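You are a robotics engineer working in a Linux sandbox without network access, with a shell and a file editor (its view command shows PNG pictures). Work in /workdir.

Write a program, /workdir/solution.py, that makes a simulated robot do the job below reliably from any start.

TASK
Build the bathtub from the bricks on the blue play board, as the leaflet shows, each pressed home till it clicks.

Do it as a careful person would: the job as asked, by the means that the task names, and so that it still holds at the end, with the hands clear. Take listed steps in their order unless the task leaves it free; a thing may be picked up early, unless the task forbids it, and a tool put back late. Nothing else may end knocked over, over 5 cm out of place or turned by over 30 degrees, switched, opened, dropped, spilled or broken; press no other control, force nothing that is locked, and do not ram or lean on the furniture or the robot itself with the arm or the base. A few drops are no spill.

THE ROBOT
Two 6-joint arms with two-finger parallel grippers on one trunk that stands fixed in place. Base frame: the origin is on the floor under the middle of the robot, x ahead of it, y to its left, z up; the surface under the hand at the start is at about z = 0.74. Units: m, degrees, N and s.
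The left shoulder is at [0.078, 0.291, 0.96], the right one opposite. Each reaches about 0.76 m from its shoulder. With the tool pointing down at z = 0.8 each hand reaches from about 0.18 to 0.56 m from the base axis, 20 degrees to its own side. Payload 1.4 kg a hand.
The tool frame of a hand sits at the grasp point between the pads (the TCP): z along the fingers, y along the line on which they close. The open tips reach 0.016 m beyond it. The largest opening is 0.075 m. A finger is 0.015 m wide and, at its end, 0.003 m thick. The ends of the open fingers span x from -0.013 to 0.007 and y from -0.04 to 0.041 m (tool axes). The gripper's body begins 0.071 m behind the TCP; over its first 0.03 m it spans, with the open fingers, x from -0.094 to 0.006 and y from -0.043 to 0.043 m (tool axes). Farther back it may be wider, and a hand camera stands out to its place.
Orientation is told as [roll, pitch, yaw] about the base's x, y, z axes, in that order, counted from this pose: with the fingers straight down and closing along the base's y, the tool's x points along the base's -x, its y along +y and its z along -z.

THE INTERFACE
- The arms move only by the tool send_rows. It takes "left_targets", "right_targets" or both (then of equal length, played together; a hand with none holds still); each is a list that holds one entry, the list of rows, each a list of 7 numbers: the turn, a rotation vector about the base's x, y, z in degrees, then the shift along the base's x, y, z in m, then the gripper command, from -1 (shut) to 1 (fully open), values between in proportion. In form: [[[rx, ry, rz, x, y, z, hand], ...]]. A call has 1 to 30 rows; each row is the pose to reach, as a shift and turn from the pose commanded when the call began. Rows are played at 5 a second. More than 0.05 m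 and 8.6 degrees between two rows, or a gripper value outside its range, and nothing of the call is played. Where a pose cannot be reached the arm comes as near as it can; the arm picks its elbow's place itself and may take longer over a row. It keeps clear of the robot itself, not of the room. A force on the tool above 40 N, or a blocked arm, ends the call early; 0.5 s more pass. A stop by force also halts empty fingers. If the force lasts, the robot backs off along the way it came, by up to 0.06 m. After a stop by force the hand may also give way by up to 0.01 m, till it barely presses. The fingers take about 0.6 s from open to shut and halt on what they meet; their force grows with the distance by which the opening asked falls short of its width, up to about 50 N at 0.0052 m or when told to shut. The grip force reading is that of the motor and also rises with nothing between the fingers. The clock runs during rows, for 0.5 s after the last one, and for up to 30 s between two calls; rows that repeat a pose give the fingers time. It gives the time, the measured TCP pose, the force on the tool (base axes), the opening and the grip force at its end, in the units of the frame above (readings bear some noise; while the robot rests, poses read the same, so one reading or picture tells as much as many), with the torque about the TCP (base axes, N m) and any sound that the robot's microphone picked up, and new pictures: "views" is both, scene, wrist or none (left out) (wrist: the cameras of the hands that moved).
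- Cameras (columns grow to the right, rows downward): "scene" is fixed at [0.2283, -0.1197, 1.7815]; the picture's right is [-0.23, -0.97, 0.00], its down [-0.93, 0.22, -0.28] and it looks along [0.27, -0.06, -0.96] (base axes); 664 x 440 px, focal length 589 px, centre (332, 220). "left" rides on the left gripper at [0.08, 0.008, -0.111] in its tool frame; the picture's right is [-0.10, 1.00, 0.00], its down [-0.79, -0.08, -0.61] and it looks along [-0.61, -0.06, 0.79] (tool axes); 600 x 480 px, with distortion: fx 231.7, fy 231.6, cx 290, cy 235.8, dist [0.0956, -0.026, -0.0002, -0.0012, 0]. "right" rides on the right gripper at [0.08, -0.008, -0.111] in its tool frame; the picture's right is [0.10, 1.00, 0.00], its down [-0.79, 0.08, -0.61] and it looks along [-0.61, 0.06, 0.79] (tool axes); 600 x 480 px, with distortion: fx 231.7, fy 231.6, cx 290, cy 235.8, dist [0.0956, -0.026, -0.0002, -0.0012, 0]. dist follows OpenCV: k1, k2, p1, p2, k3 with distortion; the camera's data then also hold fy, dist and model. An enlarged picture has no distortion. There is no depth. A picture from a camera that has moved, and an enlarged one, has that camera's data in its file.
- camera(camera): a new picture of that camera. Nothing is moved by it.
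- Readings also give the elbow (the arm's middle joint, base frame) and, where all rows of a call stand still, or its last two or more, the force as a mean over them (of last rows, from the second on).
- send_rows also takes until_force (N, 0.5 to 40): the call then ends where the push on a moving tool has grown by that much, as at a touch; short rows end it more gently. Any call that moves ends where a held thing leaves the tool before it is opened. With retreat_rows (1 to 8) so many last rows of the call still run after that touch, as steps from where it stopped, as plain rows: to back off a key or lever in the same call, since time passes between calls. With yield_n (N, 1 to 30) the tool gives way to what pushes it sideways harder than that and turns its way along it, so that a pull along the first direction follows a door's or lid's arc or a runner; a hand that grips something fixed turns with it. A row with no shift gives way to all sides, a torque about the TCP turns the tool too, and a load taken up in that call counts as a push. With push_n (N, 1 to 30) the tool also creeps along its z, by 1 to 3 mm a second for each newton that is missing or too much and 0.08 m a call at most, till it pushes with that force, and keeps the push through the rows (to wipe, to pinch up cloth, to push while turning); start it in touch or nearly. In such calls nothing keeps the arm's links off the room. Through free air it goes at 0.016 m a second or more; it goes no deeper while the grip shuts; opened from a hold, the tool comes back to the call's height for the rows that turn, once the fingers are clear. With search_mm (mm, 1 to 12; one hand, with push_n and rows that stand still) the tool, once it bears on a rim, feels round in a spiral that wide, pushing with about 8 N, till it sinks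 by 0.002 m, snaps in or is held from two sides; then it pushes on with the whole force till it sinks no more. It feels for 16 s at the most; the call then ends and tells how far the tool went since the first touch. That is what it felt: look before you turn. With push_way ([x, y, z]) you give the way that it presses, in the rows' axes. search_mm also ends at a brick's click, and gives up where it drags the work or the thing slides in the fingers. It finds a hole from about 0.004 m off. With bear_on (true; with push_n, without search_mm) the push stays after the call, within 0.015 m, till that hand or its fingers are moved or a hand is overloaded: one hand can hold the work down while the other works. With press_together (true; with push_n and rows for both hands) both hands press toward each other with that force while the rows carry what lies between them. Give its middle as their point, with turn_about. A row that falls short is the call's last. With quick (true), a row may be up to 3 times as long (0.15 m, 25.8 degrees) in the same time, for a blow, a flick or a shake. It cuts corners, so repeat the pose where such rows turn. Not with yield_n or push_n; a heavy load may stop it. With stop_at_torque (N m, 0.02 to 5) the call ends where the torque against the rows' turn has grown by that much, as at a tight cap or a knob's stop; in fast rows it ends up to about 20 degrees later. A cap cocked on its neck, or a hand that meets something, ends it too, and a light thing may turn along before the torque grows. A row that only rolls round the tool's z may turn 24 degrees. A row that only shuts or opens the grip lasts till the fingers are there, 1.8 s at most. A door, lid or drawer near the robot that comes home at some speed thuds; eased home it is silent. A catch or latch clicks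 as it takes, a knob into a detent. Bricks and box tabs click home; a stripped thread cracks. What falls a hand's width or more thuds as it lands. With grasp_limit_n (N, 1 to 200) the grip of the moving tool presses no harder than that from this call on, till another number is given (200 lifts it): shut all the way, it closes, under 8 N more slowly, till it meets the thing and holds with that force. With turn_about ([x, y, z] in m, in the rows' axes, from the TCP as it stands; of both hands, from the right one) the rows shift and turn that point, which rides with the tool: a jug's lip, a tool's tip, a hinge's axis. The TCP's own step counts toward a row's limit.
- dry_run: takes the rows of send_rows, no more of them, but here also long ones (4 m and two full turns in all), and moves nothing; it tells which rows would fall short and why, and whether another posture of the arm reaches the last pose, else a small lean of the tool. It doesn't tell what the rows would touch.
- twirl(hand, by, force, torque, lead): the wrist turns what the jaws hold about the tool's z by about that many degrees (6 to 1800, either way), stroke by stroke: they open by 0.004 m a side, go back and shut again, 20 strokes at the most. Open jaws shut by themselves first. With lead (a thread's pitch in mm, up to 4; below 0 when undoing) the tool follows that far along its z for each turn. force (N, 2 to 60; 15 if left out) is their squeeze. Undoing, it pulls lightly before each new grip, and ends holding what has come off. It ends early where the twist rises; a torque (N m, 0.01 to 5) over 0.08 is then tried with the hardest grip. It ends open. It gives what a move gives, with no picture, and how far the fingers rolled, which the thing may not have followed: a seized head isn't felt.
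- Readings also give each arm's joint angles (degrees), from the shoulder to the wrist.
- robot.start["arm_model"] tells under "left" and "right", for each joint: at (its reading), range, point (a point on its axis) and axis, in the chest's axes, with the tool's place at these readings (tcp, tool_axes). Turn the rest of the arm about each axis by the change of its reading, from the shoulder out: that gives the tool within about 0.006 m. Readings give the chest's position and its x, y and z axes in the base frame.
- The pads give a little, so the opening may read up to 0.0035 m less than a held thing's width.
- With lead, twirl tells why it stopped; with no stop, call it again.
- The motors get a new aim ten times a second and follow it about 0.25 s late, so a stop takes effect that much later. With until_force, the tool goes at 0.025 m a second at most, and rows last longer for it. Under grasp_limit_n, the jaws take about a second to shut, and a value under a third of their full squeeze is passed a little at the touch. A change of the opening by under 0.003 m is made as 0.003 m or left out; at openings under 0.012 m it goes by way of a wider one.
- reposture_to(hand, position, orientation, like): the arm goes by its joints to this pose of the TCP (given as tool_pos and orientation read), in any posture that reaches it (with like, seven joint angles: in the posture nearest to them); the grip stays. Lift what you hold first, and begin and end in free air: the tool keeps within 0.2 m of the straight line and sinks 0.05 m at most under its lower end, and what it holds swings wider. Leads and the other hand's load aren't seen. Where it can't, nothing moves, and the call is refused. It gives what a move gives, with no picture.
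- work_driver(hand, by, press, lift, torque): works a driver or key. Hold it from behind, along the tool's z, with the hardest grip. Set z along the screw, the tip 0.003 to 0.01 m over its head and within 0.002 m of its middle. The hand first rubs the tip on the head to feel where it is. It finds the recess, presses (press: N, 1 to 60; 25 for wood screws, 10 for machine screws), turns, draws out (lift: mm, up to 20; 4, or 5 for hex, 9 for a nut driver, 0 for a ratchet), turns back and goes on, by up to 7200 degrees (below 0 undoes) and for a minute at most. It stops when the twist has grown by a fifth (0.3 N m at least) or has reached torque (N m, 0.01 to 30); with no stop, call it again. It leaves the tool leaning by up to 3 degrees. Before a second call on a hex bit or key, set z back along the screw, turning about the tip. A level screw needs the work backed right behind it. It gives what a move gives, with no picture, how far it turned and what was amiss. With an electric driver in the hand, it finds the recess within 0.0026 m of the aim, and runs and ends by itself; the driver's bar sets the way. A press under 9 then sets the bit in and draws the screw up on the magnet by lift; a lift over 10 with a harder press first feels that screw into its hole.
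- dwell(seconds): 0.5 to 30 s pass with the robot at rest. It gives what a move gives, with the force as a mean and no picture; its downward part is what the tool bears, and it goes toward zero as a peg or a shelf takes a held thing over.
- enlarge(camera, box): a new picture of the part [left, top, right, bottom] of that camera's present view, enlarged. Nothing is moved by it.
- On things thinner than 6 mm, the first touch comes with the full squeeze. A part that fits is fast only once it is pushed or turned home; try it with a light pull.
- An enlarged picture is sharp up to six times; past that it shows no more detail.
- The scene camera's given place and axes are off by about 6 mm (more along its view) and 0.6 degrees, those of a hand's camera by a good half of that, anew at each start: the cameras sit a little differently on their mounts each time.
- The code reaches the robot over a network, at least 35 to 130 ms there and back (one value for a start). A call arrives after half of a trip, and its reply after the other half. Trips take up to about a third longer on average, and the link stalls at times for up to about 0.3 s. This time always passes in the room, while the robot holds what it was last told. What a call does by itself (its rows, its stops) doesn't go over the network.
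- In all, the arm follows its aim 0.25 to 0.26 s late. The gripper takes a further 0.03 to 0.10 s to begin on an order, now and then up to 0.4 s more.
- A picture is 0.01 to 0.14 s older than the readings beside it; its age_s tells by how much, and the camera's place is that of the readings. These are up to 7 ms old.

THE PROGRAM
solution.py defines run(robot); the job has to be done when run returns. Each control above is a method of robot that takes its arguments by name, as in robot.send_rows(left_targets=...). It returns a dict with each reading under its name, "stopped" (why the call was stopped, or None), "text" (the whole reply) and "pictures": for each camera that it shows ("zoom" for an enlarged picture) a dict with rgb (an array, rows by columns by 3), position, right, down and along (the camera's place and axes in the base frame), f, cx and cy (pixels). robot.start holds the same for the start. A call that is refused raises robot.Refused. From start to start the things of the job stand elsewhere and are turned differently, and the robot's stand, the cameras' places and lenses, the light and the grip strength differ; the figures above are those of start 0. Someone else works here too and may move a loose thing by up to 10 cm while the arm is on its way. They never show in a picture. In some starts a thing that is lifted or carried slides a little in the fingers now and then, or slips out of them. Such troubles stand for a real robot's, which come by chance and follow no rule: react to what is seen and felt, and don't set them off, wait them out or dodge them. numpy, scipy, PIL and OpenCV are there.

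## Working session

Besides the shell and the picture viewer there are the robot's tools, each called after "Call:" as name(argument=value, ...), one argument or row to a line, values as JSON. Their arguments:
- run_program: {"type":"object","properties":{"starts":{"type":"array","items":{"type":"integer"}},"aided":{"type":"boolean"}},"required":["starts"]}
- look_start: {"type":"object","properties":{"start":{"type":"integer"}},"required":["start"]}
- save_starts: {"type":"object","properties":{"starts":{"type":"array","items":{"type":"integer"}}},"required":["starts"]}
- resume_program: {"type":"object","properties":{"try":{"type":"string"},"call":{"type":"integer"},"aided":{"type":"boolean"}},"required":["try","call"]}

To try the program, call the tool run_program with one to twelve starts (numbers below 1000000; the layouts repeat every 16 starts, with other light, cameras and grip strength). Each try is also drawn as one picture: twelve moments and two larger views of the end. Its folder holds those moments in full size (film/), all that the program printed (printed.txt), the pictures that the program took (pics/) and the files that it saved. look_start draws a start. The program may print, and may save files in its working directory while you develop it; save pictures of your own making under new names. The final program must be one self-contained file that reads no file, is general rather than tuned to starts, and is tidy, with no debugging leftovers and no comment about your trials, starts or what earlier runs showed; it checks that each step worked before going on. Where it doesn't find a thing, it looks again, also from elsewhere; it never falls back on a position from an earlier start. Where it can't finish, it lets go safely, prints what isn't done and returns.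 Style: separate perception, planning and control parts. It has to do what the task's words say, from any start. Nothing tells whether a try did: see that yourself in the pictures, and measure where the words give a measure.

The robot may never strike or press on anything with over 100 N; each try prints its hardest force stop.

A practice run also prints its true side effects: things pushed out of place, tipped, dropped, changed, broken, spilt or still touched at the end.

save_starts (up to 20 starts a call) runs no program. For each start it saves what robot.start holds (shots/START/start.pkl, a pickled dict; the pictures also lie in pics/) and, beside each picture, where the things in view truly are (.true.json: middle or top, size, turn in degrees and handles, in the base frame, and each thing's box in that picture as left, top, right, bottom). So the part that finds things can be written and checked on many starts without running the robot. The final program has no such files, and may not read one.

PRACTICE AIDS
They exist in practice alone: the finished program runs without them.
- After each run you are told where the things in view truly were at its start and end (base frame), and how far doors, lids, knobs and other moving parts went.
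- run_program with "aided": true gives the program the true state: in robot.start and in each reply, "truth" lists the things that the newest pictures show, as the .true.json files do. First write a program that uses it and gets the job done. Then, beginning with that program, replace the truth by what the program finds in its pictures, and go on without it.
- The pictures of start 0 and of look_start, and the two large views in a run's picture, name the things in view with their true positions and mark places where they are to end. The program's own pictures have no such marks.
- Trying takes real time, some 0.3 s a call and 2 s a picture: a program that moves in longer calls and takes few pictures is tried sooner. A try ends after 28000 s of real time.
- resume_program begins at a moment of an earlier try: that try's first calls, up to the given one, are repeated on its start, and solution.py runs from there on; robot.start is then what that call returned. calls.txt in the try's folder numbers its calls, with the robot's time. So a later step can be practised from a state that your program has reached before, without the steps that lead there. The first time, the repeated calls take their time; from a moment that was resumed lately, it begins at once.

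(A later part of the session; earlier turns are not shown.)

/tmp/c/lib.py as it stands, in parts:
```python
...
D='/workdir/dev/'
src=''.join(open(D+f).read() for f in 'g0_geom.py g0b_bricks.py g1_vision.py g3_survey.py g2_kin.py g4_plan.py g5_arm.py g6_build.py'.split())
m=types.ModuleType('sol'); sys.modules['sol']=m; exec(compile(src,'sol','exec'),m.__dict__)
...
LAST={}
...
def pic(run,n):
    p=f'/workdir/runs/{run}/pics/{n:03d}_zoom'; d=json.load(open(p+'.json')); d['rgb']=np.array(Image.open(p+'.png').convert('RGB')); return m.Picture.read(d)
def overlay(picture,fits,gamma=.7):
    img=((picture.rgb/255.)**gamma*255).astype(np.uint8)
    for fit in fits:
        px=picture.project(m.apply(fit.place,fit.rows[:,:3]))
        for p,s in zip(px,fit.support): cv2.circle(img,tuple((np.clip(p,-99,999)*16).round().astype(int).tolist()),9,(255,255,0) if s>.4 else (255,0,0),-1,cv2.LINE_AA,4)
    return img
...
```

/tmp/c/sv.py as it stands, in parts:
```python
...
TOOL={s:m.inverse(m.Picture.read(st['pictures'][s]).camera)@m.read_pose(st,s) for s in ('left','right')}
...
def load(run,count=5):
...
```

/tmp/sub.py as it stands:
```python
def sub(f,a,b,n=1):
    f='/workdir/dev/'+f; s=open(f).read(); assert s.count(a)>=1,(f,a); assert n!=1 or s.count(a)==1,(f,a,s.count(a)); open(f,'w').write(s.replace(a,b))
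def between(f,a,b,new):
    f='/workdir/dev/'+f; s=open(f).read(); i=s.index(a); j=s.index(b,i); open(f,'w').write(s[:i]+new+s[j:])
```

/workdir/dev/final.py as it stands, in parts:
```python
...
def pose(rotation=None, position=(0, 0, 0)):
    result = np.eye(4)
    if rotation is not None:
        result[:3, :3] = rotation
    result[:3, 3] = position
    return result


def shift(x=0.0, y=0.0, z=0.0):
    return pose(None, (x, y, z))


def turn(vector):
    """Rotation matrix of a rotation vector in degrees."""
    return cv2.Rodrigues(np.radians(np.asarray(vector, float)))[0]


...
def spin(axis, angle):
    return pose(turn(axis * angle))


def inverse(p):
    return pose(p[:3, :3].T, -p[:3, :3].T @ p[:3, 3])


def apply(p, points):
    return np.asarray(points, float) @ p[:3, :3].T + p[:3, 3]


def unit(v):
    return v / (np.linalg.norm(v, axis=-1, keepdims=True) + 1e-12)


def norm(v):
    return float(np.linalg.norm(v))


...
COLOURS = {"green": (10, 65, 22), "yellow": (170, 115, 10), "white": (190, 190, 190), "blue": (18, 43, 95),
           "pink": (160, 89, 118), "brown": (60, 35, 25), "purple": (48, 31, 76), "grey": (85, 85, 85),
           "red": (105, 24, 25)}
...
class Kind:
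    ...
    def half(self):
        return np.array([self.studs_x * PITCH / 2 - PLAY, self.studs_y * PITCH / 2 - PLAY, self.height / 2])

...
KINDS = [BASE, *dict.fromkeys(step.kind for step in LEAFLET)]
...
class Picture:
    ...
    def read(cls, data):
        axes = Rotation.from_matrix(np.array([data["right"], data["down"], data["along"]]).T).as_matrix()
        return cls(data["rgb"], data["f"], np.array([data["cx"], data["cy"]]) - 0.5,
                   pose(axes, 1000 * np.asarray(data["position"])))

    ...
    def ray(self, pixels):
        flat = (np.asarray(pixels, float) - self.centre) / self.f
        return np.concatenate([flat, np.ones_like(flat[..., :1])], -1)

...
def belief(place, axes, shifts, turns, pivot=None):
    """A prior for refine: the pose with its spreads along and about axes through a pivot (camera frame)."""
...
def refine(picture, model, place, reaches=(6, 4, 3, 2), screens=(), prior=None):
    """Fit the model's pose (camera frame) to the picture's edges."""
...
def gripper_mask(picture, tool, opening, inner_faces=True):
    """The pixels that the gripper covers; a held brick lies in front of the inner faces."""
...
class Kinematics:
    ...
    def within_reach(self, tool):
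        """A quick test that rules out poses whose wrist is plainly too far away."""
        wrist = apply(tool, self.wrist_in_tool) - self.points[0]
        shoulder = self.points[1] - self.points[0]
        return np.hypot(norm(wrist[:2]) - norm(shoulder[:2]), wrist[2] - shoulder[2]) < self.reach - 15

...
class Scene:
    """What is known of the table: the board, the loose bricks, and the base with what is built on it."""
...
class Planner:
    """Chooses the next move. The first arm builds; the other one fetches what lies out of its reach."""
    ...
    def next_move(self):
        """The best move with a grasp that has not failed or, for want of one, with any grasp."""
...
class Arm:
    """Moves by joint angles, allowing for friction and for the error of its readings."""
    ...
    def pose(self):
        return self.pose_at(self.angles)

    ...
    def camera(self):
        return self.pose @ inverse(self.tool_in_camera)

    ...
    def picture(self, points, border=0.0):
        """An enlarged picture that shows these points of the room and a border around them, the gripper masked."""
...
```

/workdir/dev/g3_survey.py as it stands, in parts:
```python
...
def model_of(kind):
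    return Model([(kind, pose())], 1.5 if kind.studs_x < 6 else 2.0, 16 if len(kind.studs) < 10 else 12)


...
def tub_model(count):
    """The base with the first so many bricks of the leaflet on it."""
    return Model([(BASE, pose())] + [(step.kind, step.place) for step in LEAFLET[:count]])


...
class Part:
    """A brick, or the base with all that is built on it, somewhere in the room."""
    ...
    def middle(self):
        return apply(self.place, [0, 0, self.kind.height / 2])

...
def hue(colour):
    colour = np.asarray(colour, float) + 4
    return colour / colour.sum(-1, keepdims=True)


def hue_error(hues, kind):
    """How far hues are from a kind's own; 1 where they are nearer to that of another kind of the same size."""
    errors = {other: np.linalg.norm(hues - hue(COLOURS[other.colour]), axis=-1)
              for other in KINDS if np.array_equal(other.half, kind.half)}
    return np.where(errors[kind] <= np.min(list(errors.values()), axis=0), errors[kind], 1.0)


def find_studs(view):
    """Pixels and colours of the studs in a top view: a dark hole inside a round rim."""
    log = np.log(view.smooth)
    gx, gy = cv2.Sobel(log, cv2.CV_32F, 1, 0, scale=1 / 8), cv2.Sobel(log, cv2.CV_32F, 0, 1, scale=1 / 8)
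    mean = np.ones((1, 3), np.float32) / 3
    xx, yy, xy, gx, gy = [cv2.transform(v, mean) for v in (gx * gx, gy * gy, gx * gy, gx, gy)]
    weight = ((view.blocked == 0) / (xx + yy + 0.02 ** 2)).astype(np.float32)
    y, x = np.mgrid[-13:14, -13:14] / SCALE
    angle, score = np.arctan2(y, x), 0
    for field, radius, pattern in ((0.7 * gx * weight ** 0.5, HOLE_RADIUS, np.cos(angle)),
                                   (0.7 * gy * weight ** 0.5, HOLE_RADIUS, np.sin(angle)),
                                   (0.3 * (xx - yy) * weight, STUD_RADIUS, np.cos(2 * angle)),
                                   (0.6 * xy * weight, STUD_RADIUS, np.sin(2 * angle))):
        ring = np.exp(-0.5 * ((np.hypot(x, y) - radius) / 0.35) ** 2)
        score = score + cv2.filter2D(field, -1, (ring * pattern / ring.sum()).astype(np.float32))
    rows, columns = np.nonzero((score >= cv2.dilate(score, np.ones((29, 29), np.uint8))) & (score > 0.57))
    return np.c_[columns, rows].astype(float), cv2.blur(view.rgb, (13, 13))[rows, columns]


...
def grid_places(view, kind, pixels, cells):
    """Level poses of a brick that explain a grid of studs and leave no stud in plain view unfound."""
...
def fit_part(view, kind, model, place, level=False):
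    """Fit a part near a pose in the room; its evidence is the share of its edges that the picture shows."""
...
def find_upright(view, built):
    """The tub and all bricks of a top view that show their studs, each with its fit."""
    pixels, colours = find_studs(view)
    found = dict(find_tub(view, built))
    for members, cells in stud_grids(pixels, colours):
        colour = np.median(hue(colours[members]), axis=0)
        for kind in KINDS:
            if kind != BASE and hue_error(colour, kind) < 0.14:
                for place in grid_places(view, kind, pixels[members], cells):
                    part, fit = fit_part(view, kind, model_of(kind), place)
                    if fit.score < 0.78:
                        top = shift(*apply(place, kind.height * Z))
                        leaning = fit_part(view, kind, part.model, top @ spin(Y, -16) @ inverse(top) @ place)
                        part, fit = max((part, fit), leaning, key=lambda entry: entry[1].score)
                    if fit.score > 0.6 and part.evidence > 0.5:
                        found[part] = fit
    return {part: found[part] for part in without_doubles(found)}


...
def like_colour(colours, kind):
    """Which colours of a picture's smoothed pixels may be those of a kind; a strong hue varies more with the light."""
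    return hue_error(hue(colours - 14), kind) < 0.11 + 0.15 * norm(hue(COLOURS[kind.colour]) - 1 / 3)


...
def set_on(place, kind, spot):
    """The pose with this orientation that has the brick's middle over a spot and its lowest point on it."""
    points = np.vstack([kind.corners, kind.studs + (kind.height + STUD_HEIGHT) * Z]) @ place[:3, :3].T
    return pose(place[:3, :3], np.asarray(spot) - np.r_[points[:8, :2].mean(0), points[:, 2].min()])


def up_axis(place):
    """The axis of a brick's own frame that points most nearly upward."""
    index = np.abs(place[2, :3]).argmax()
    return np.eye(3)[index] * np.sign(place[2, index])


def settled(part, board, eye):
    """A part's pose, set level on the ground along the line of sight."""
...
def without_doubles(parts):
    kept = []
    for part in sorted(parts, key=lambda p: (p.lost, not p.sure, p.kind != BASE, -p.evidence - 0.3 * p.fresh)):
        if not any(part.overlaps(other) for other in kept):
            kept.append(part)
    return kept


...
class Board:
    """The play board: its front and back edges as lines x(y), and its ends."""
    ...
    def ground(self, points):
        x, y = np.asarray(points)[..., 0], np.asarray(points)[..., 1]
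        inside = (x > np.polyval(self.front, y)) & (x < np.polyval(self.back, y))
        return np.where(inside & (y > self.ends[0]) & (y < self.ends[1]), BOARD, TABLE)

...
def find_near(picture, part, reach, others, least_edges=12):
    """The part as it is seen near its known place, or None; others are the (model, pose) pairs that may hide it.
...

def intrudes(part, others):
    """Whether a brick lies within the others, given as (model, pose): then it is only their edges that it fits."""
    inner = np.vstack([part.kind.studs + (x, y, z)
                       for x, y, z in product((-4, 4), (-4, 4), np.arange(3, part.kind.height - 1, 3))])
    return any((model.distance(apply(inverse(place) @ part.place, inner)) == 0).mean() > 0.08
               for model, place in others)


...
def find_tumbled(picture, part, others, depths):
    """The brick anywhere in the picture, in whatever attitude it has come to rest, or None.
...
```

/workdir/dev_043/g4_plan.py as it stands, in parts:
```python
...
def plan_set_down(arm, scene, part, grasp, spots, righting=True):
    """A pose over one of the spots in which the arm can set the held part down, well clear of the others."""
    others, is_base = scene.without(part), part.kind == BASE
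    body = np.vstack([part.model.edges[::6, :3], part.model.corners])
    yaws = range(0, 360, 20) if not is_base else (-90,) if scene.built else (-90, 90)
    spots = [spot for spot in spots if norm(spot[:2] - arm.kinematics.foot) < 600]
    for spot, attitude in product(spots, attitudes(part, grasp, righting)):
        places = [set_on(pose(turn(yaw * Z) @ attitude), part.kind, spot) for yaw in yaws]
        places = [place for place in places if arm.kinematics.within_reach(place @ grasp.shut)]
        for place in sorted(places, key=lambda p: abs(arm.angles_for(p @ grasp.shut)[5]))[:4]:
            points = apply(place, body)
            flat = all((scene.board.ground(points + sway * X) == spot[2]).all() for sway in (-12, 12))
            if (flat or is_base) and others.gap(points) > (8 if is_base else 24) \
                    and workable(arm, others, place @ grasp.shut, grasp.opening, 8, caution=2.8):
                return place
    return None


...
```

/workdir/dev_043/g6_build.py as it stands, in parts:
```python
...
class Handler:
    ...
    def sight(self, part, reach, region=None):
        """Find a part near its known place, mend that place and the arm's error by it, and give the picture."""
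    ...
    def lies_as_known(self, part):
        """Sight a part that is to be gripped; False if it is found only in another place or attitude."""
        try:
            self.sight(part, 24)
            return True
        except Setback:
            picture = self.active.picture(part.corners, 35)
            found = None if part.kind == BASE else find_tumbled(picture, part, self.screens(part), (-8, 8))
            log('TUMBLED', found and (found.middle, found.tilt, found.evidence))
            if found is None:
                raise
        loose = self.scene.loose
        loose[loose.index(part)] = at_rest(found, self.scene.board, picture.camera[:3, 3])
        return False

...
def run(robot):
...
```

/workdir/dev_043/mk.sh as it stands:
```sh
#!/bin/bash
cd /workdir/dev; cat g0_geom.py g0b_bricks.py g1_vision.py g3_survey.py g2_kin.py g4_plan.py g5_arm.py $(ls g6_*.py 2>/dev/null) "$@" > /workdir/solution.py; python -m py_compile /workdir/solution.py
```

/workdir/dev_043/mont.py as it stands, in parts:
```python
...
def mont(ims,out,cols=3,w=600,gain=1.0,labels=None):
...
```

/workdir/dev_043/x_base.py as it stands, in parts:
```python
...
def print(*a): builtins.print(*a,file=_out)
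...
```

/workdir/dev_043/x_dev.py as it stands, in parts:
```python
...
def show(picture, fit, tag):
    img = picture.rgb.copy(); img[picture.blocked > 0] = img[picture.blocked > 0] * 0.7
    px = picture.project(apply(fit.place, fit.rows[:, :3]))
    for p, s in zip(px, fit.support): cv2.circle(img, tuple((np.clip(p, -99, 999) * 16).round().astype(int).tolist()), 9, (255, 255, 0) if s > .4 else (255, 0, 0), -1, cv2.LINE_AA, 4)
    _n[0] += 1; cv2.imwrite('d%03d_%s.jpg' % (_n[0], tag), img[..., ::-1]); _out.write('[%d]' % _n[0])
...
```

View /tmp/m.jpg

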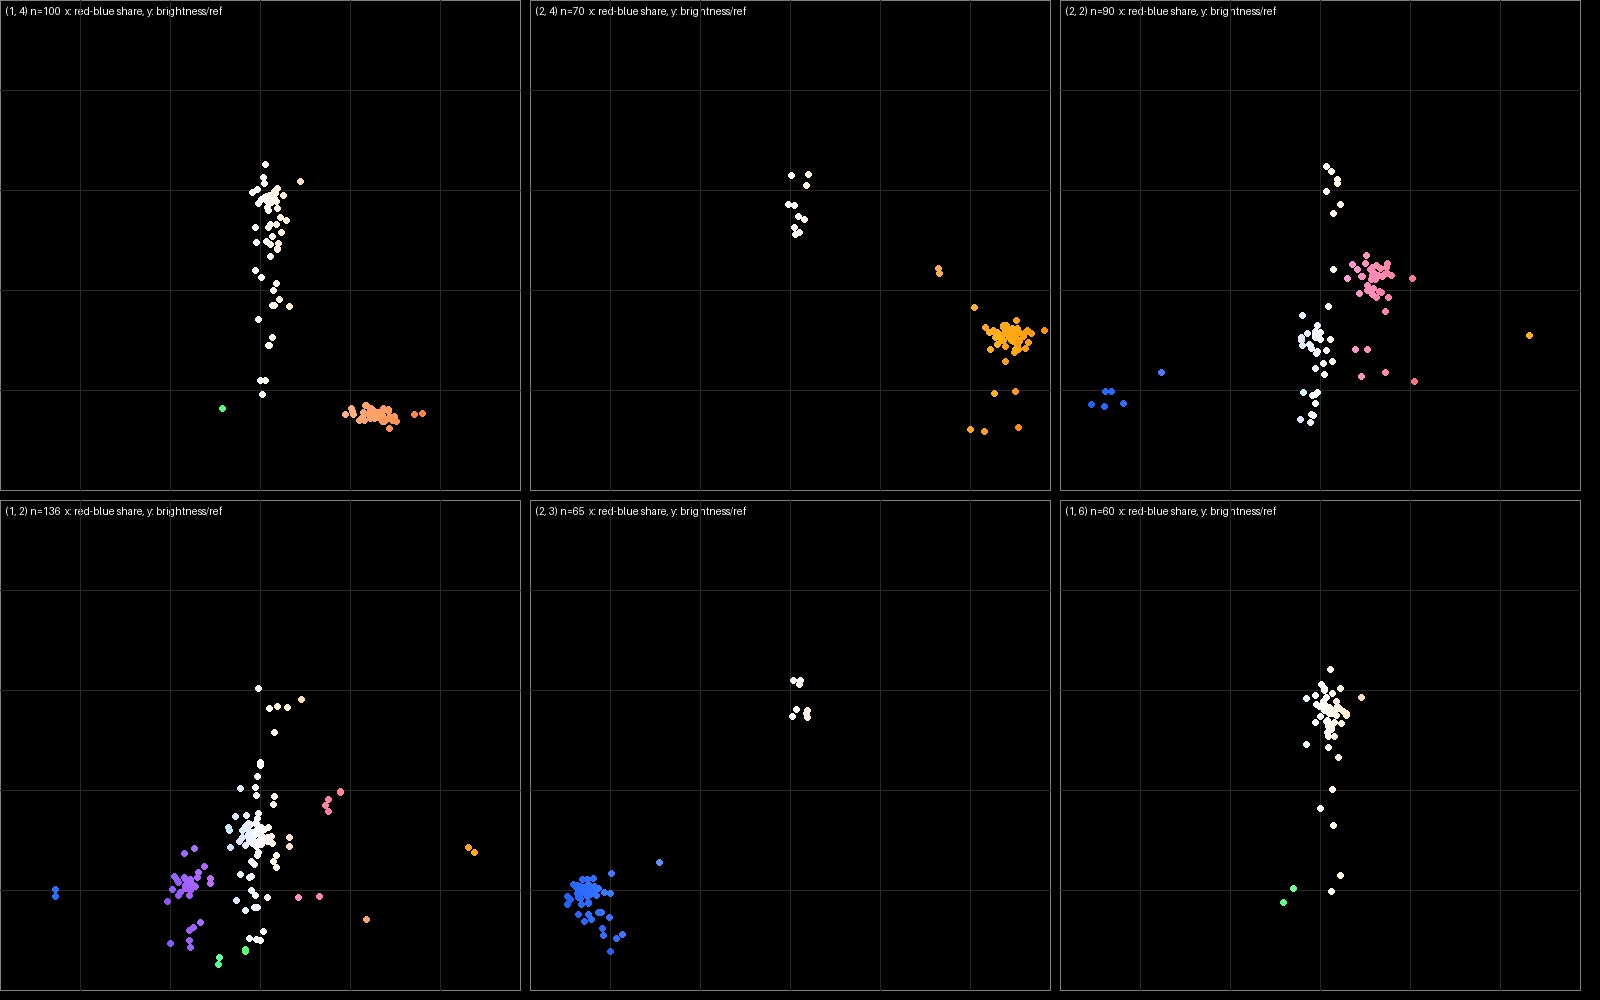

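```bash
cd /workdir/dev; python - <<'EOF'
exec(open('/tmp/sub.py').read())
between('g3_survey.py','def hue_error(hues, kind):','def find_studs(view):','''def vividness(kind):
    return norm(hue(COLOURS[kind.colour]) - 1 / 3)


def hue_error(hues, kind, axes=3):
    """How far hues are from a kind's own; 1 where nearer to that of another kind of the same size on so many axes."""
    errors = {other: np.linalg.norm(hues - hue(COLOURS[other.colour]), axis=-1)
              for other in KINDS if np.array_equal(other.half[:axes], kind.half[:axes])}
    return np.where(errors[kind] <= np.min(list(errors.values()), axis=0), errors[kind], 1.0)


def kinds_of(colour):
    """The kinds of brick whose studs may show this hue. A sheen pales a vivid top, but a single stud tells little."""
    return [kind for kind in KINDS[1:]
            if hue_error(colour, kind, 2) < 0.14 + 0.22 * vividness(kind) * (len(kind.studs) > 1)]


''')
between('g3_survey.py','''        colour = np.median(hue(colours[members]), axis=0)''','''    return {part: found[part] for part in without_doubles(found)}''','''        for kind in kinds_of(np.median(hue(colours[members]), axis=0)):
            for place in grid_places(view, kind, pixels[members], cells):
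                part, fit = fit_part(view, kind, model_of(kind), place)
                if fit.score < 0.78:
                    top = shift(*apply(place, kind.height * Z))
                    leaning = fit_part(view, kind, part.model, top @ spin(Y, -16) @ inverse(top) @ place)
                    part, fit = max((part, fit), leaning, key=lambda entry: entry[1].score)
                if fit.score > 0.6 and part.evidence > 0.5:
                    found[part] = fit
''')
sub('g3_survey.py','0.11 + 0.15 * norm(hue(COLOURS[kind.colour]) - 1 / 3)','0.11 + 0.15 * vividness(kind)')
EOF
cat > /tmp/c/pl.py <<'EOF'
from lib import *
import sys
m.log=lambda *a:None
class R: start=pickle.load(open('/workdir/shots/118/start.pkl','rb'))
arms=(m.Arm(R,'right'),m.Arm(R,'left'))
board=m.Board(np.array([0,435.]),np.array([0,660.]),(-620,190))
def sim(kind,att,yaw,spot,verbose=False):
    built=max(i for i,s in enumerate(m.LEAFLET) if s.kind==kind)
    sc=m.Scene(board,[],m.Part(m.BASE,m.pose(m.turn(-90*m.Z),(487,-235,747)),m.tub_model(built),1,True),built)
    p=m.Part(kind,m.set_on(m.spin(m.Z,yaw)@att,kind,(*spot,float(board.ground(np.array(spot))))),m.model_of(kind),1,True); sc.loose=[p]
    pl=m.Planner(arms,sc); s=''
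    for i in range(7):
        mv=pl.next_move()
        if mv is None: return s+'!NONE'
        if mv.goal is None: return s
        p.place=mv.goal; p.place=m.settled(p,board,p.middle+1000*m.Z); u=m.up_axis(p.place)
        s+=('U' if u[2]>0 else 'D' if u[2]<0 else 's')
        if verbose: print('  ',mv.arm.side,p.middle.round(),p.place[:3,2].round(2),(mv.start@mv.grasp.hold)[:3,2].round(2))
    return s+'!LOOP'
if __name__=='__main__':
  for kind in [m.KINDS[int(a)] for a in sys.argv[1:]]:
    atts=[('side',m.spin(m.X,90)),('down',m.spin(m.X,180))]+[('end',m.spin(m.Y,90))]*(kind.studs_x==2*kind.studs_y)
    for nm,att in atts[kind.height==m.PLATE:]:
        t=time.time(); print(kind,nm,[[sim(kind,att,yaw,spot) for yaw in (0,90,180,270)] for spot in ((385,-160),(560,60))],'%.0fs'%(time.time()-t),flush=True)
EOF
cd /tmp/c; python -c "
from lib import *
print([(i,str(k)) for i,k in enumerate(m.KINDS)])"; (timeout 550 python pl.py 1 5 8 11 12 > p1.txt 2>&1 & timeout 550 python pl.py 4 6 3 7 2 > p2.txt 2>&1; wait); cat p1.txt p2.txt
```

```text
[(0, 'green 6x10 plate'), (1, 'yellow 2x4 brick'), (2, 'white 2x8 plate'), (3, 'blue 2x3 plate'), (4, 'white 1x6 brick'), (5, 'white 1x4 brick'), (6, 'pink 2x2 round brick'), (7, 'brown 1x4 plate'), (8, 'purple 1x2 brick'), (9, 'grey 1x2 brick'), (10, 'blue 1x1 round brick'), (11, 'red 1x1 round brick'), (12, 'grey 2x2 brick')]
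yellow 2x4 brick side [['U', 'sssssss!LOOP', 'U', 'U'], ['sssssss!LOOP', 'sssssss!LOOP', 'U', 'U']] 13s
yellow 2x4 brick down [['sU', 'sU', 'sU', 'sU'], ['sssssss!LOOP', 'ssU', 'ssU', 'sssssss!LOOP']] 4s
yellow 2x4 brick end [['sssssss!LOOP', 'U', 'U', 'U'], ['sssssss!LOOP', 'U', 'U', 'sssssss!LOOP']] 12s
white 1x4 brick side [['U', 'sssssss!LOOP', 'U', 'U'], ['sssssss!LOOP', 'sssssss!LOOP', 'U', 'U']] 2s
white 1x4 brick down [['sU', 'sU', 'sU', 'sU'], ['sssssss!LOOP', 'ssU', 'ssU', 'sssssss!LOOP']] 3s
purple 1x2 brick side [['U', 'sssssss!LOOP', 'U', 'U'], ['sssssss!LOOP', 'sssssss!LOOP', 'U', 'U']] 4s
purple 1x2 brick down [['sU', 'sU', 'sU', 'sU'], ['sU', 'sU', 'sU', 'sssssss!LOOP']] 2s
purple 1x2 brick end [['sssssss!LOOP', 'U', 'U', 'U'], ['sssssss!LOOP', 'U', 'U', 'sssssss!LOOP']] 4s
red 1x1 round brick side [['U', 'sssssss!LOOP', 'U', 'U'], ['sssssss!LOOP', 'sssssss!LOOP', 'U', 'U']] 4s
red 1x1 round brick down [['sU', 'sU', 'sU', 'sU'], ['sU', 'sU', 'sU', 'sU']] 3s
grey 2x2 brick side [['U', 'sssssss!LOOP', 'U', 'U'], ['sssssss!LOOP', 'sssssss!LOOP', 'U', 'U']] 4s
grey 2x2 brick down [['sU', 'sU', 'sU', 'sU'], ['sssssss!LOOP', 'sssssss!LOOP', 'sssssss!LOOP', 'sssssss!LOOP']] 4s
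white 1x6 brick side [['U', 'sssssss!LOOP', 'U', 'U'], ['U', 'sssssss!LOOP', 'U', 'U']] 4s
white 1x6 brick down [['sU', 'sU', 'sU', 'sU'], ['sssssss!LOOP', 'ssU', 'ssU', 'sssssss!LOOP']] 4s
pink 2x2 round brick side [['U', 'sssssss!LOOP', 'U', 'U'], ['sssssss!LOOP', 'sssssss!LOOP', 'U', 'U']] 4s
pink 2x2 round brick down [['sU', 'sU', 'sU', 'sU'], ['sssssss!LOOP', 'sssssss!LOOP', 'sssssss!LOOP', 'sssssss!LOOP']] 3s
blue 2x3 plate down [['sU', 'sU', 'sU', 'sssssss!LOOP'], ['sssssss!LOOP', 'sssssss!LOOP', 'sssssss!LOOP', 'sssssss!LOOP']] 44s
brown 1x4 plate down [['sssssss!LOOP', 'sssssss!LOOP', 'sssssss!LOOP', 'sssssss!LOOP'], ['sssssss!LOOP', 'sssssss!LOOP', 'sssssss!LOOP', 'sssssss!LOOP']] 172s
white 2x8 plate down [['sssssss!LOOP', 'sssssss!LOOP', 'sssssss!LOOP', 'sssssss!LOOP'], ['sssssss!LOOP', 'sssssss!LOOP', 'sssssss!LOOP', 'sssssss!LOOP']] 157s
```

```bash
cd /workdir/dev; python - <<'EOF'
exec(open('/tmp/sub.py').read())
sub('g4_plan.py','''    """A pose over one of the spots in which the arm can set the held part down, well clear of the others."""''','''    """A pose over one of the spots in which the arm can set the held part down, well clear of the others.

    A brick that is left on its side gets its studs toward the arm, since only so it can be righted next."""''')
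sub('g4_plan.py','''        places = [place for place in places if arm.kinematics.within_reach(place @ grasp.shut)]
''','''        inward = unit(arm.kinematics.foot - spot[:2])
        places = [place for place in places if arm.kinematics.within_reach(place @ grasp.shut)
                  and (abs(place[2, 2]) > 0.7 or place[:2, 2] @ inward > 0.1)]
''')
EOF
cd /tmp/c; sed -i 's/for yaw in (0,90,180,270)\] for spot in ((385,-160),(560,60))\]/for yaw in (0,45,90,135,180,270)] for spot in ((385,-160),(560,60),(600,-480))]/; s/range(7)/range(5)/' pl.py; (timeout 550 python pl.py 1 5 8 11 > p1.txt 2>&1 & timeout 550 python pl.py 4 6 12 3 > p2.txt 2>&1; wait); cat p1.txt p2.txt | tr -d "'"
```

```text
yellow 2x4 brick side [[U, sU, sU, sU, U, U], [sU, sU, sU, sU, U, U], [!NONE, sU, sU, sU, !NONE, U]] 26s
yellow 2x4 brick down [[sU, sU, sU, sU, sU, sU], [sU, sU, sU, sU, sU, sU], [sU, sU, sU, sU, sU, sU]] 32s
yellow 2x4 brick end [[sU, sU, U, U, U, U], [sU, sU, U, U, U, sU], [sU, sU, !NONE, U, U, !NONE]] 9s
white 1x4 brick side [[U, sU, sU, sU, U, U], [sU, sU, sU, sU, U, U], [!NONE, sU, sU, sU, !NONE, U]] 18s
white 1x4 brick down [[sU, sU, sU, sU, sU, sU], [sU, sU, sU, sU, sU, sU], [sU, sU, sU, sU, sU, sU]] 25s
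purple 1x2 brick side [[U, sU, sU, sU, U, U], [sU, sU, sU, sU, U, U], [!NONE, sU, sU, sU, !NONE, U]] 26s
purple 1x2 brick down [[sU, sU, sU, sU, sU, sU], [sU, sU, sU, sU, sU, sU], [sU, sU, sU, sU, sU, sU]] 28s
purple 1x2 brick end [[sU, sU, U, U, U, U], [sU, ssU, U, U, U, sU], [sU, sU, !NONE, U, U, !NONE]] 8s
red 1x1 round brick side [[U, sU, sU, sU, U, U], [sU, sU, sU, sU, U, U], [!NONE, sU, sU, sU, !NONE, U]] 17s
red 1x1 round brick down [[sU, sU, sU, sU, sU, sU], [sU, sU, sU, sU, sU, sU], [sU, sU, sU, sU, sU, sU]] 20s
white 1x6 brick side [[U, sU, sU, sU, U, U], [U, sU, sU, sU, U, U], [sU, sU, sU, sU, U, U]] 7s
white 1x6 brick down [[sU, sU, sU, sU, sU, sU], [sU, sU, sU, DsU, sU, sU], [sU, sU, !NONE, sU, sU, !NONE]] 37s
pink 2x2 round brick side [[U, sU, sU, sU, U, U], [sU, sU, sU, sU, U, U], [!NONE, sU, sU, sU, !NONE, U]] 18s
pink 2x2 round brick down [[sU, sU, sU, sU, sU, sU], [sU, sU, sU, sU, sU, sU], [sU, sU, sU, sU, sU, sU]] 23s
grey 2x2 brick side [[U, sU, sU, sU, U, U], [sU, sU, sU, ssU, U, U], [!NONE, sU, sU, sU, !NONE, U]] 22s
grey 2x2 brick down [[sU, sU, sU, sU, sU, sU], [sU, sU, sU, sU, sU, sU], [sU, sU, sU, sU, sU, sU]] 27s
blue 2x3 plate down [[sssss!LOOP, sU, sU, sU, sU, sssss!LOOP], [sssss!LOOP, sssss!LOOP, sU, sU, sssss!LOOP, sU], [sssss!LOOP, sU, sU, sssss!LOOP, sssss!LOOP, sU]] 210s
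```

```bash
cd /workdir/dev; python - <<'EOF'
exec(open('/tmp/sub.py').read())
sub('g3_survey.py','''def intrudes(part, others):''','''def turned_over(picture, part, others):
    """A brick's body looks the same with the studs on the opposite face: the brick so, if that fits plainly better."""
    back, fits = inverse(picture.camera), []
    screens = [(model, back @ place) for model, place in others]
    for place in (back @ part.place, back @ part.place @ shift(0, 0, part.kind.height) @ spin(X, 180)):
        prior = belief(place, np.eye(3), (5, 5, 8), (8, 8, 8), apply(place, part.model.centre))
        fits.append(refine(picture, part.model, place, (14, 10, 7, 5, 4, 3, 2, 2), screens, prior))
    known, over = fits
    log(' turned over? %.2f %.0f | %.2f %.0f' % (known.score, known.support.sum(), over.score, over.support.sum()), show(picture, over, 'over'))
    if over.score > max(known.score - 0.15, 0.62) and over.support.sum() > 1.2 * known.support.sum():
        return replace(part, place=picture.camera @ over.place, level=False)
    return None


def intrudes(part, others):''')
sub('g6_build.py','''            self.sight(part, 24)
            return True
        except Setback:''','''            picture = self.sight(part, 24)
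            found = turned_over(picture, part, self.screens(part)) if part.tilt > 45 else None
            if found is None:
                return True
        except Setback:''')
EOF
cat > /tmp/c/l.py <<'EOF'
from sv import *
L=[]; m.log=lambda *a:L.append(a)
imgs=[]
def flip(p): return m.replace(p,place=p.place@m.shift(0,0,p.kind.height)@m.spin(m.X,180))
def case(run,n,side,kind,guess,w=75):
    p=pic(run,n); p.blocked=cv2.dilate(m.gripper_mask(p,TOOL[side],w),np.ones((15,15),np.uint8))
    best=None
    for tilt in (0,):
        r=m.find_near(p,m.Part(kind,guess,m.model_of(kind)),30,[])
    if r is None: print(n,'no true fit'); return
    s=L[-1][2]; keep=m.turned_over(p,r,[]); a=L[-1][0]
    wrong=m.find_near(p,flip(r),24,[]); ws=L[-1][2]
    back=m.turned_over(p,wrong or flip(r),[]); b=L[-1][0]; imgs.append(overlay(p,[LAST['over'][1]]))
    print(run[-3:],n,'true',s,'t%.0f'%r.tilt,a[13:],'FLIPS!' if keep else 'stays','|| wrong',ws,'accepted' if wrong else 'refused',b[13:],'mended' if back else 'NOT MENDED')
def at(mid,zaxis,xaxis,kind):
    z=m.unit(np.array(zaxis,float)); x=m.unit(np.array(xaxis,float)-z*(z@xaxis)); return m.pose(np.c_[x,np.cross(z,x),z],np.array(mid)-z*kind.height/2)
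Y=at((433,135,757),(-.22,.02,.97),(.09,1,0),m.FOOT)
for n in (81,106,131,138): case('043_start118',n,'left',m.FOOT,Y)
case('043_start118',161,'right',m.FOOT,at((389.7,-145.6,759.8),(-.98,-.18,0),(-.18,.98,0),m.FOOT))
for n in (179,182): case('043_start118',n,'right',m.FOOT,at((378,-209.5,760.6),(-.99,.17,0),(.17,.99,0),m.FOOT))
for n in (502,642,484):
    p=pic('039_start106',n); ray=p.camera[:3,:3]@p.ray(p.size/2); c=p.camera[:3,3]+ray*(750-p.camera[2,3])/ray[2]
    r=m.find_tumbled(p,m.Part(m.END,m.shift(*c-[0,0,9.6]),m.model_of(m.END)),[],(-8,8))
    if r: case('039_start106',n,'left',m.END,r.place)
mont(imgs,4,400,320)
EOF
cd /tmp/c; python l.py
```

```text
118 81 true 0.78/0.74 t21  0.78 327 | 0.79 136 stays || wrong 0.79/0.73 accepted  0.79 136 | 0.78 327 mended
118 106 true 0.79/0.75 t21  0.78 330 | 0.79 136 stays || wrong 0.79/0.72 accepted  0.79 136 | 0.79 330 mended
118 131 true 0.79/0.78 t15  0.79 310 | 0.96 116 stays || wrong 0.96/0.94 accepted  0.96 116 | 0.79 310 NOT MENDED
118 138 true 0.84/0.81 t18  0.84 361 | 0.76 161 stays || wrong 0.76/0.72 accepted  0.76 161 | 0.84 360 mended
118 161 true 0.84/0.82 t88  0.84 324 | 0.71 115 stays || wrong 0.74/0.62 accepted  0.71 115 | 0.84 324 mended
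118 179 true 0.81/0.72 t88  0.81 347 | 0.69 141 stays || wrong 0.81/0.74 accepted  0.69 141 | 0.81 346 mended
118 182 true 0.81/0.72 t88  0.81 347 | 0.68 138 stays || wrong 0.69/0.59 accepted  0.67 137 | 0.81 347 mended
106 502 true 0.90/0.88 t116  0.90 221 | 0.75 145 stays || wrong 0.75/0.71 accepted  0.75 145 | 0.90 221 mended
106 642 true 0.90/0.88 t116  0.90 218 | 0.75 137 stays || wrong 0.75/0.68 accepted  0.75 136 | 0.90 218 mended
```

View /tmp/m.jpg

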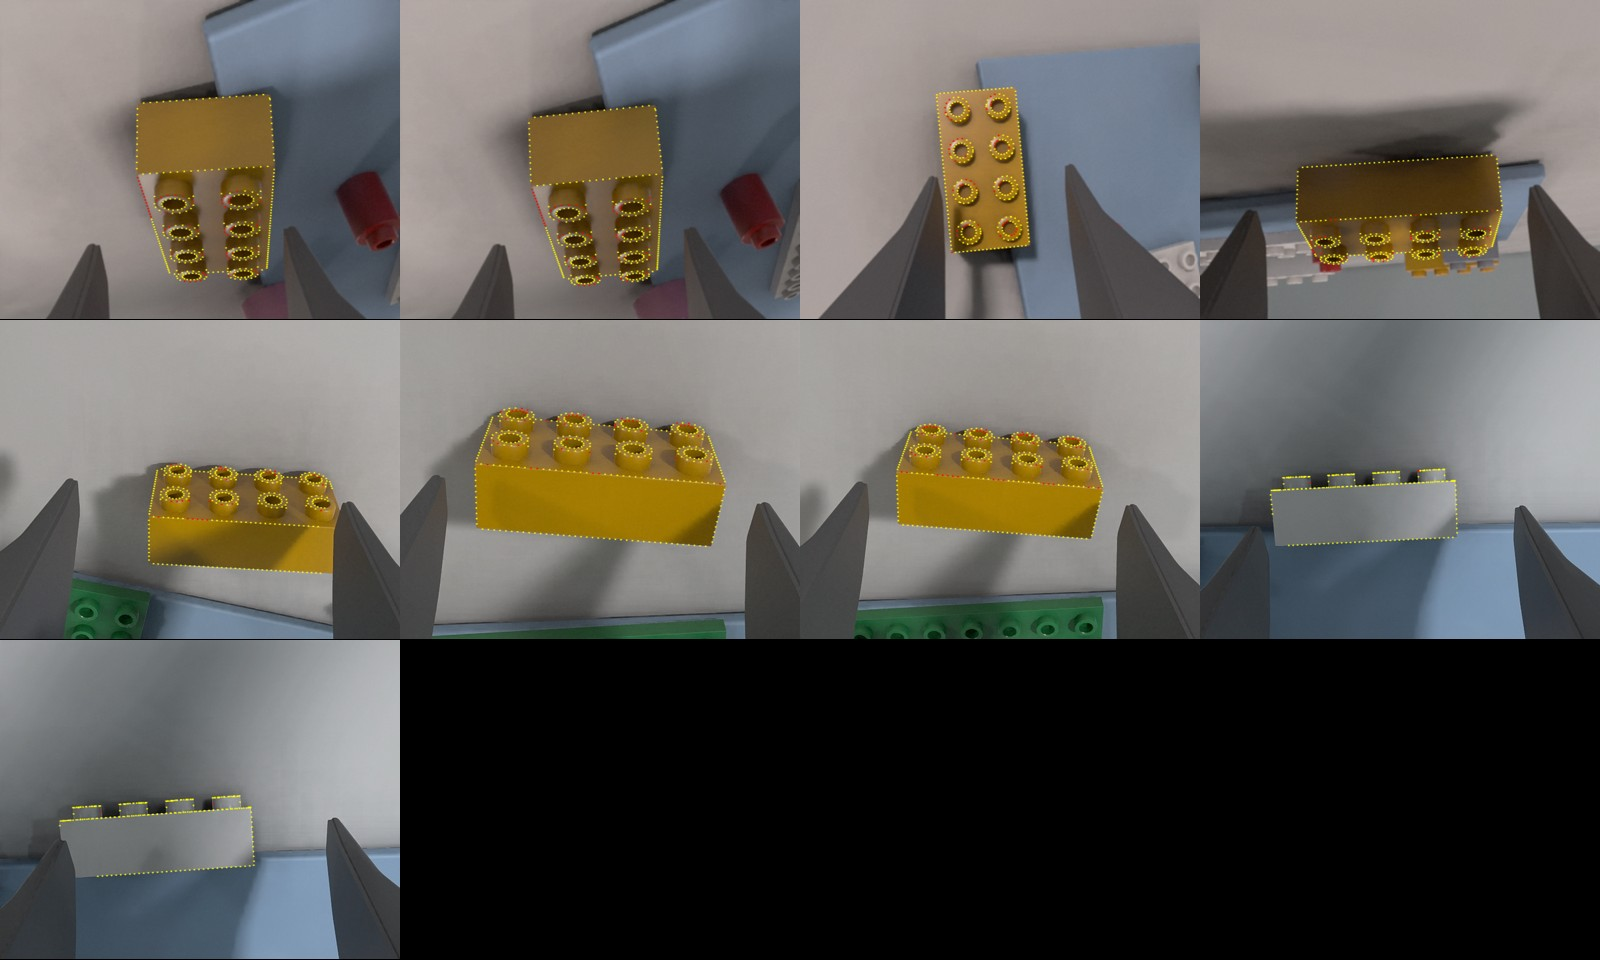

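```bash
cd /workdir; ls; ls dev; cmp solution.py dev_043/final.py && echo same_as_043; grep -n "def turned_over" -A32 dev/g3_survey.py; cat /tmp/sub.py
```

```text
__pycache__
dev
dev_029
dev_032
dev_034
dev_035
dev_036
dev_039
dev_043
pics
runs
shots
solution.py
start0
final.py
g0_geom.py
g0b_bricks.py
g1_vision.py
g2_kin.py
g3_survey.py
g4_plan.py
g5_arm.py
g6_build.py
kin0.py
mk.sh
mont.py
plot.py
rec.py
replay.py
strip.py
util.py
x_arm0.py
x_arm1.py
x_base.py
x_dev.py
x_tail.py
same_as_043
511:def turned_over(picture, part, others):
512-    """A brick's body looks the same with the studs on the opposite face: the brick so, if that fits plainly better."""
513-    back, fits = inverse(picture.camera), []
514-    screens = [(model, back @ place) for model, place in others]
515-    for place in (back @ part.place, back @ part.place @ shift(0, 0, part.kind.height) @ spin(X, 180)):
516-        prior = belief(place, np.eye(3), (5, 5, 8), (8, 8, 8), apply(place, part.model.centre))
517-        fits.append(refine(picture, part.model, place, (14, 10, 7, 5, 4, 3, 2, 2), screens, prior))
518-    known, over = fits
519-    log(' turned over? %.2f %.0f | %.2f %.0f' % (known.score, known.support.sum(), over.score, over.support.sum()), show(picture, over, 'over'))
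520-    if over.score > max(known.score - 0.15, 0.62) and over.support.sum() > 1.2 * known.support.sum():
521-        return replace(part, place=picture.camera @ over.place, level=False)
522-    return None
523-
524-
525-def intrudes(part, others):
526-    """Whether a brick lies within the others, given as (model, pose): then it is only their edges that it fits."""
527-    inner = np.vstack([part.kind.studs + (x, y, z)
528-                       for x, y, z in product((-4, 4), (-4, 4), np.arange(3, part.kind.height - 1, 3))])
529-    return any((model.distance(apply(inverse(place) @ part.place, inner)) == 0).mean() > 0.08
530-               for model, place in others)
531-
532-
533-def unexplained(picture, kind, others):
534-    """The picture without the areas of another colour than a kind's, and the edges that the others account for."""
535-    foreign = cv2.medianBlur((~like_colour(picture.smooth, kind)).astype(np.uint8), 9)
536-    back, blocked = inverse(picture.camera), picture.blocked | cv2.erode(foreign, np.ones((15, 15), np.uint8))
537-    for model, place in others:
538-        fit = track(picture, model, back @ place, 12, belief(back @ place, back[:3, :3], (10, 10, 4), (2, 2, 4)))
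539-        if fit.score > 0.55:
540-            shown = np.minimum(fit.support, np.convolve(fit.support, np.ones(7) / 7, "same")) > 0.6
541-            for pixel in picture.project(apply(fit.place, fit.rows[shown, :3])):
542-                cv2.circle(blocked, pixel.round().astype(int).tolist(), 5, 1, -1)
543-    return picture.masked(blocked)
def sub(f,a,b,n=1):
    f='/workdir/dev/'+f; s=open(f).read(); assert s.count(a)>=1,(f,a); assert n!=1 or s.count(a)==1,(f,a,s.count(a)); open(f,'w').write(s.replace(a,b))
def between(f,a,b,new):
    f='/workdir/dev/'+f; s=open(f).read(); i=s.index(a); j=s.index(b,i); open(f,'w').write(s[:i]+new+s[j:])
```

```bash
cd /workdir; diff -r dev_043 dev -x final.py -x '*.pyc' -x __pycache__ | head -300; wc -l solution.py
```

```text
diff -r -x final.py -x '*.pyc' -x __pycache__ dev_043/g3_survey.py dev/g3_survey.py
98,99c98,103
< def hue_error(hues, kind):
<     """How far hues are from a kind's own; 1 where they are nearer to that of another kind of the same size."""
---
> def vividness(kind):
>     return norm(hue(COLOURS[kind.colour]) - 1 / 3)
> 
> 
> def hue_error(hues, kind, axes=3):
>     """How far hues are from a kind's own; 1 where nearer to that of another kind of the same size on so many axes."""
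101c105
<               for other in KINDS if np.array_equal(other.half, kind.half)}
---
>               for other in KINDS if np.array_equal(other.half[:axes], kind.half[:axes])}
104a109,114
> def kinds_of(colour):
>     """The kinds of brick whose studs may show this hue. A sheen pales a vivid top, but a single stud tells little."""
>     return [kind for kind in KINDS[1:]
>             if hue_error(colour, kind, 2) < 0.14 + 0.22 * vividness(kind) * (len(kind.studs) > 1)]
> 
> 
227,237c237,245
<         colour = np.median(hue(colours[members]), axis=0)
<         for kind in KINDS:
<             if kind != BASE and hue_error(colour, kind) < 0.14:
<                 for place in grid_places(view, kind, pixels[members], cells):
<                     part, fit = fit_part(view, kind, model_of(kind), place)
<                     if fit.score < 0.78:
<                         top = shift(*apply(place, kind.height * Z))
<                         leaning = fit_part(view, kind, part.model, top @ spin(Y, -16) @ inverse(top) @ place)
<                         part, fit = max((part, fit), leaning, key=lambda entry: entry[1].score)
<                     if fit.score > 0.6 and part.evidence > 0.5:
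<                         found[part] = fit
---
>         for kind in kinds_of(np.median(hue(colours[members]), axis=0)):
>             for place in grid_places(view, kind, pixels[members], cells):
>                 part, fit = fit_part(view, kind, model_of(kind), place)
>                 if fit.score < 0.78:
>                     top = shift(*apply(place, kind.height * Z))
>                     leaning = fit_part(view, kind, part.model, top @ spin(Y, -16) @ inverse(top) @ place)
>                     part, fit = max((part, fit), leaning, key=lambda entry: entry[1].score)
>                 if fit.score > 0.6 and part.evidence > 0.5:
>                     found[part] = fit
267c275
<     return hue_error(hue(colours - 14), kind) < 0.11 + 0.15 * norm(hue(COLOURS[kind.colour]) - 1 / 3)
---
>     return hue_error(hue(colours - 14), kind) < 0.11 + 0.15 * vividness(kind)
500a509,522
> 
> 
> def turned_over(picture, part, others):
>     """A brick's body looks the same with the studs on the opposite face: the brick so, if that fits plainly better."""
>     back, fits = inverse(picture.camera), []
>     screens = [(model, back @ place) for model, place in others]
>     for place in (back @ part.place, back @ part.place @ shift(0, 0, part.kind.height) @ spin(X, 180)):
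>         prior = belief(place, np.eye(3), (5, 5, 8), (8, 8, 8), apply(place, part.model.centre))
>         fits.append(refine(picture, part.model, place, (14, 10, 7, 5, 4, 3, 2, 2), screens, prior))
>     known, over = fits
>     log(' turned over? %.2f %.0f | %.2f %.0f' % (known.score, known.support.sum(), over.score, over.support.sum()), show(picture, over, 'over'))
>     if over.score > max(known.score - 0.15, 0.62) and over.support.sum() > 1.2 * known.support.sum():
>         return replace(part, place=picture.camera @ over.place, level=False)
>     return None
diff -r -x final.py -x '*.pyc' -x __pycache__ dev_043/g4_plan.py dev/g4_plan.py
325c325,327
<     """A pose over one of the spots in which the arm can set the held part down, well clear of the others."""
---
>     """A pose over one of the spots in which the arm can set the held part down, well clear of the others.
> 
>     A brick that is left on its side gets its studs toward the arm, since only so it can be righted next."""
332c334,336
<         places = [place for place in places if arm.kinematics.within_reach(place @ grasp.shut)]
---
>         inward = unit(arm.kinematics.foot - spot[:2])
>         places = [place for place in places if arm.kinematics.within_reach(place @ grasp.shut)
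>                   and (abs(place[2, 2]) > 0.7 or place[:2, 2] @ inward > 0.1)]
diff -r -x final.py -x '*.pyc' -x __pycache__ dev_043/g6_build.py dev/g6_build.py
132,133c132,135
<             self.sight(part, 24)
<             return True
---
>             picture = self.sight(part, 24)
>             found = turned_over(picture, part, self.screens(part)) if part.tilt > 45 else None
>             if found is None:
>                 return True
2660 solution.py
```

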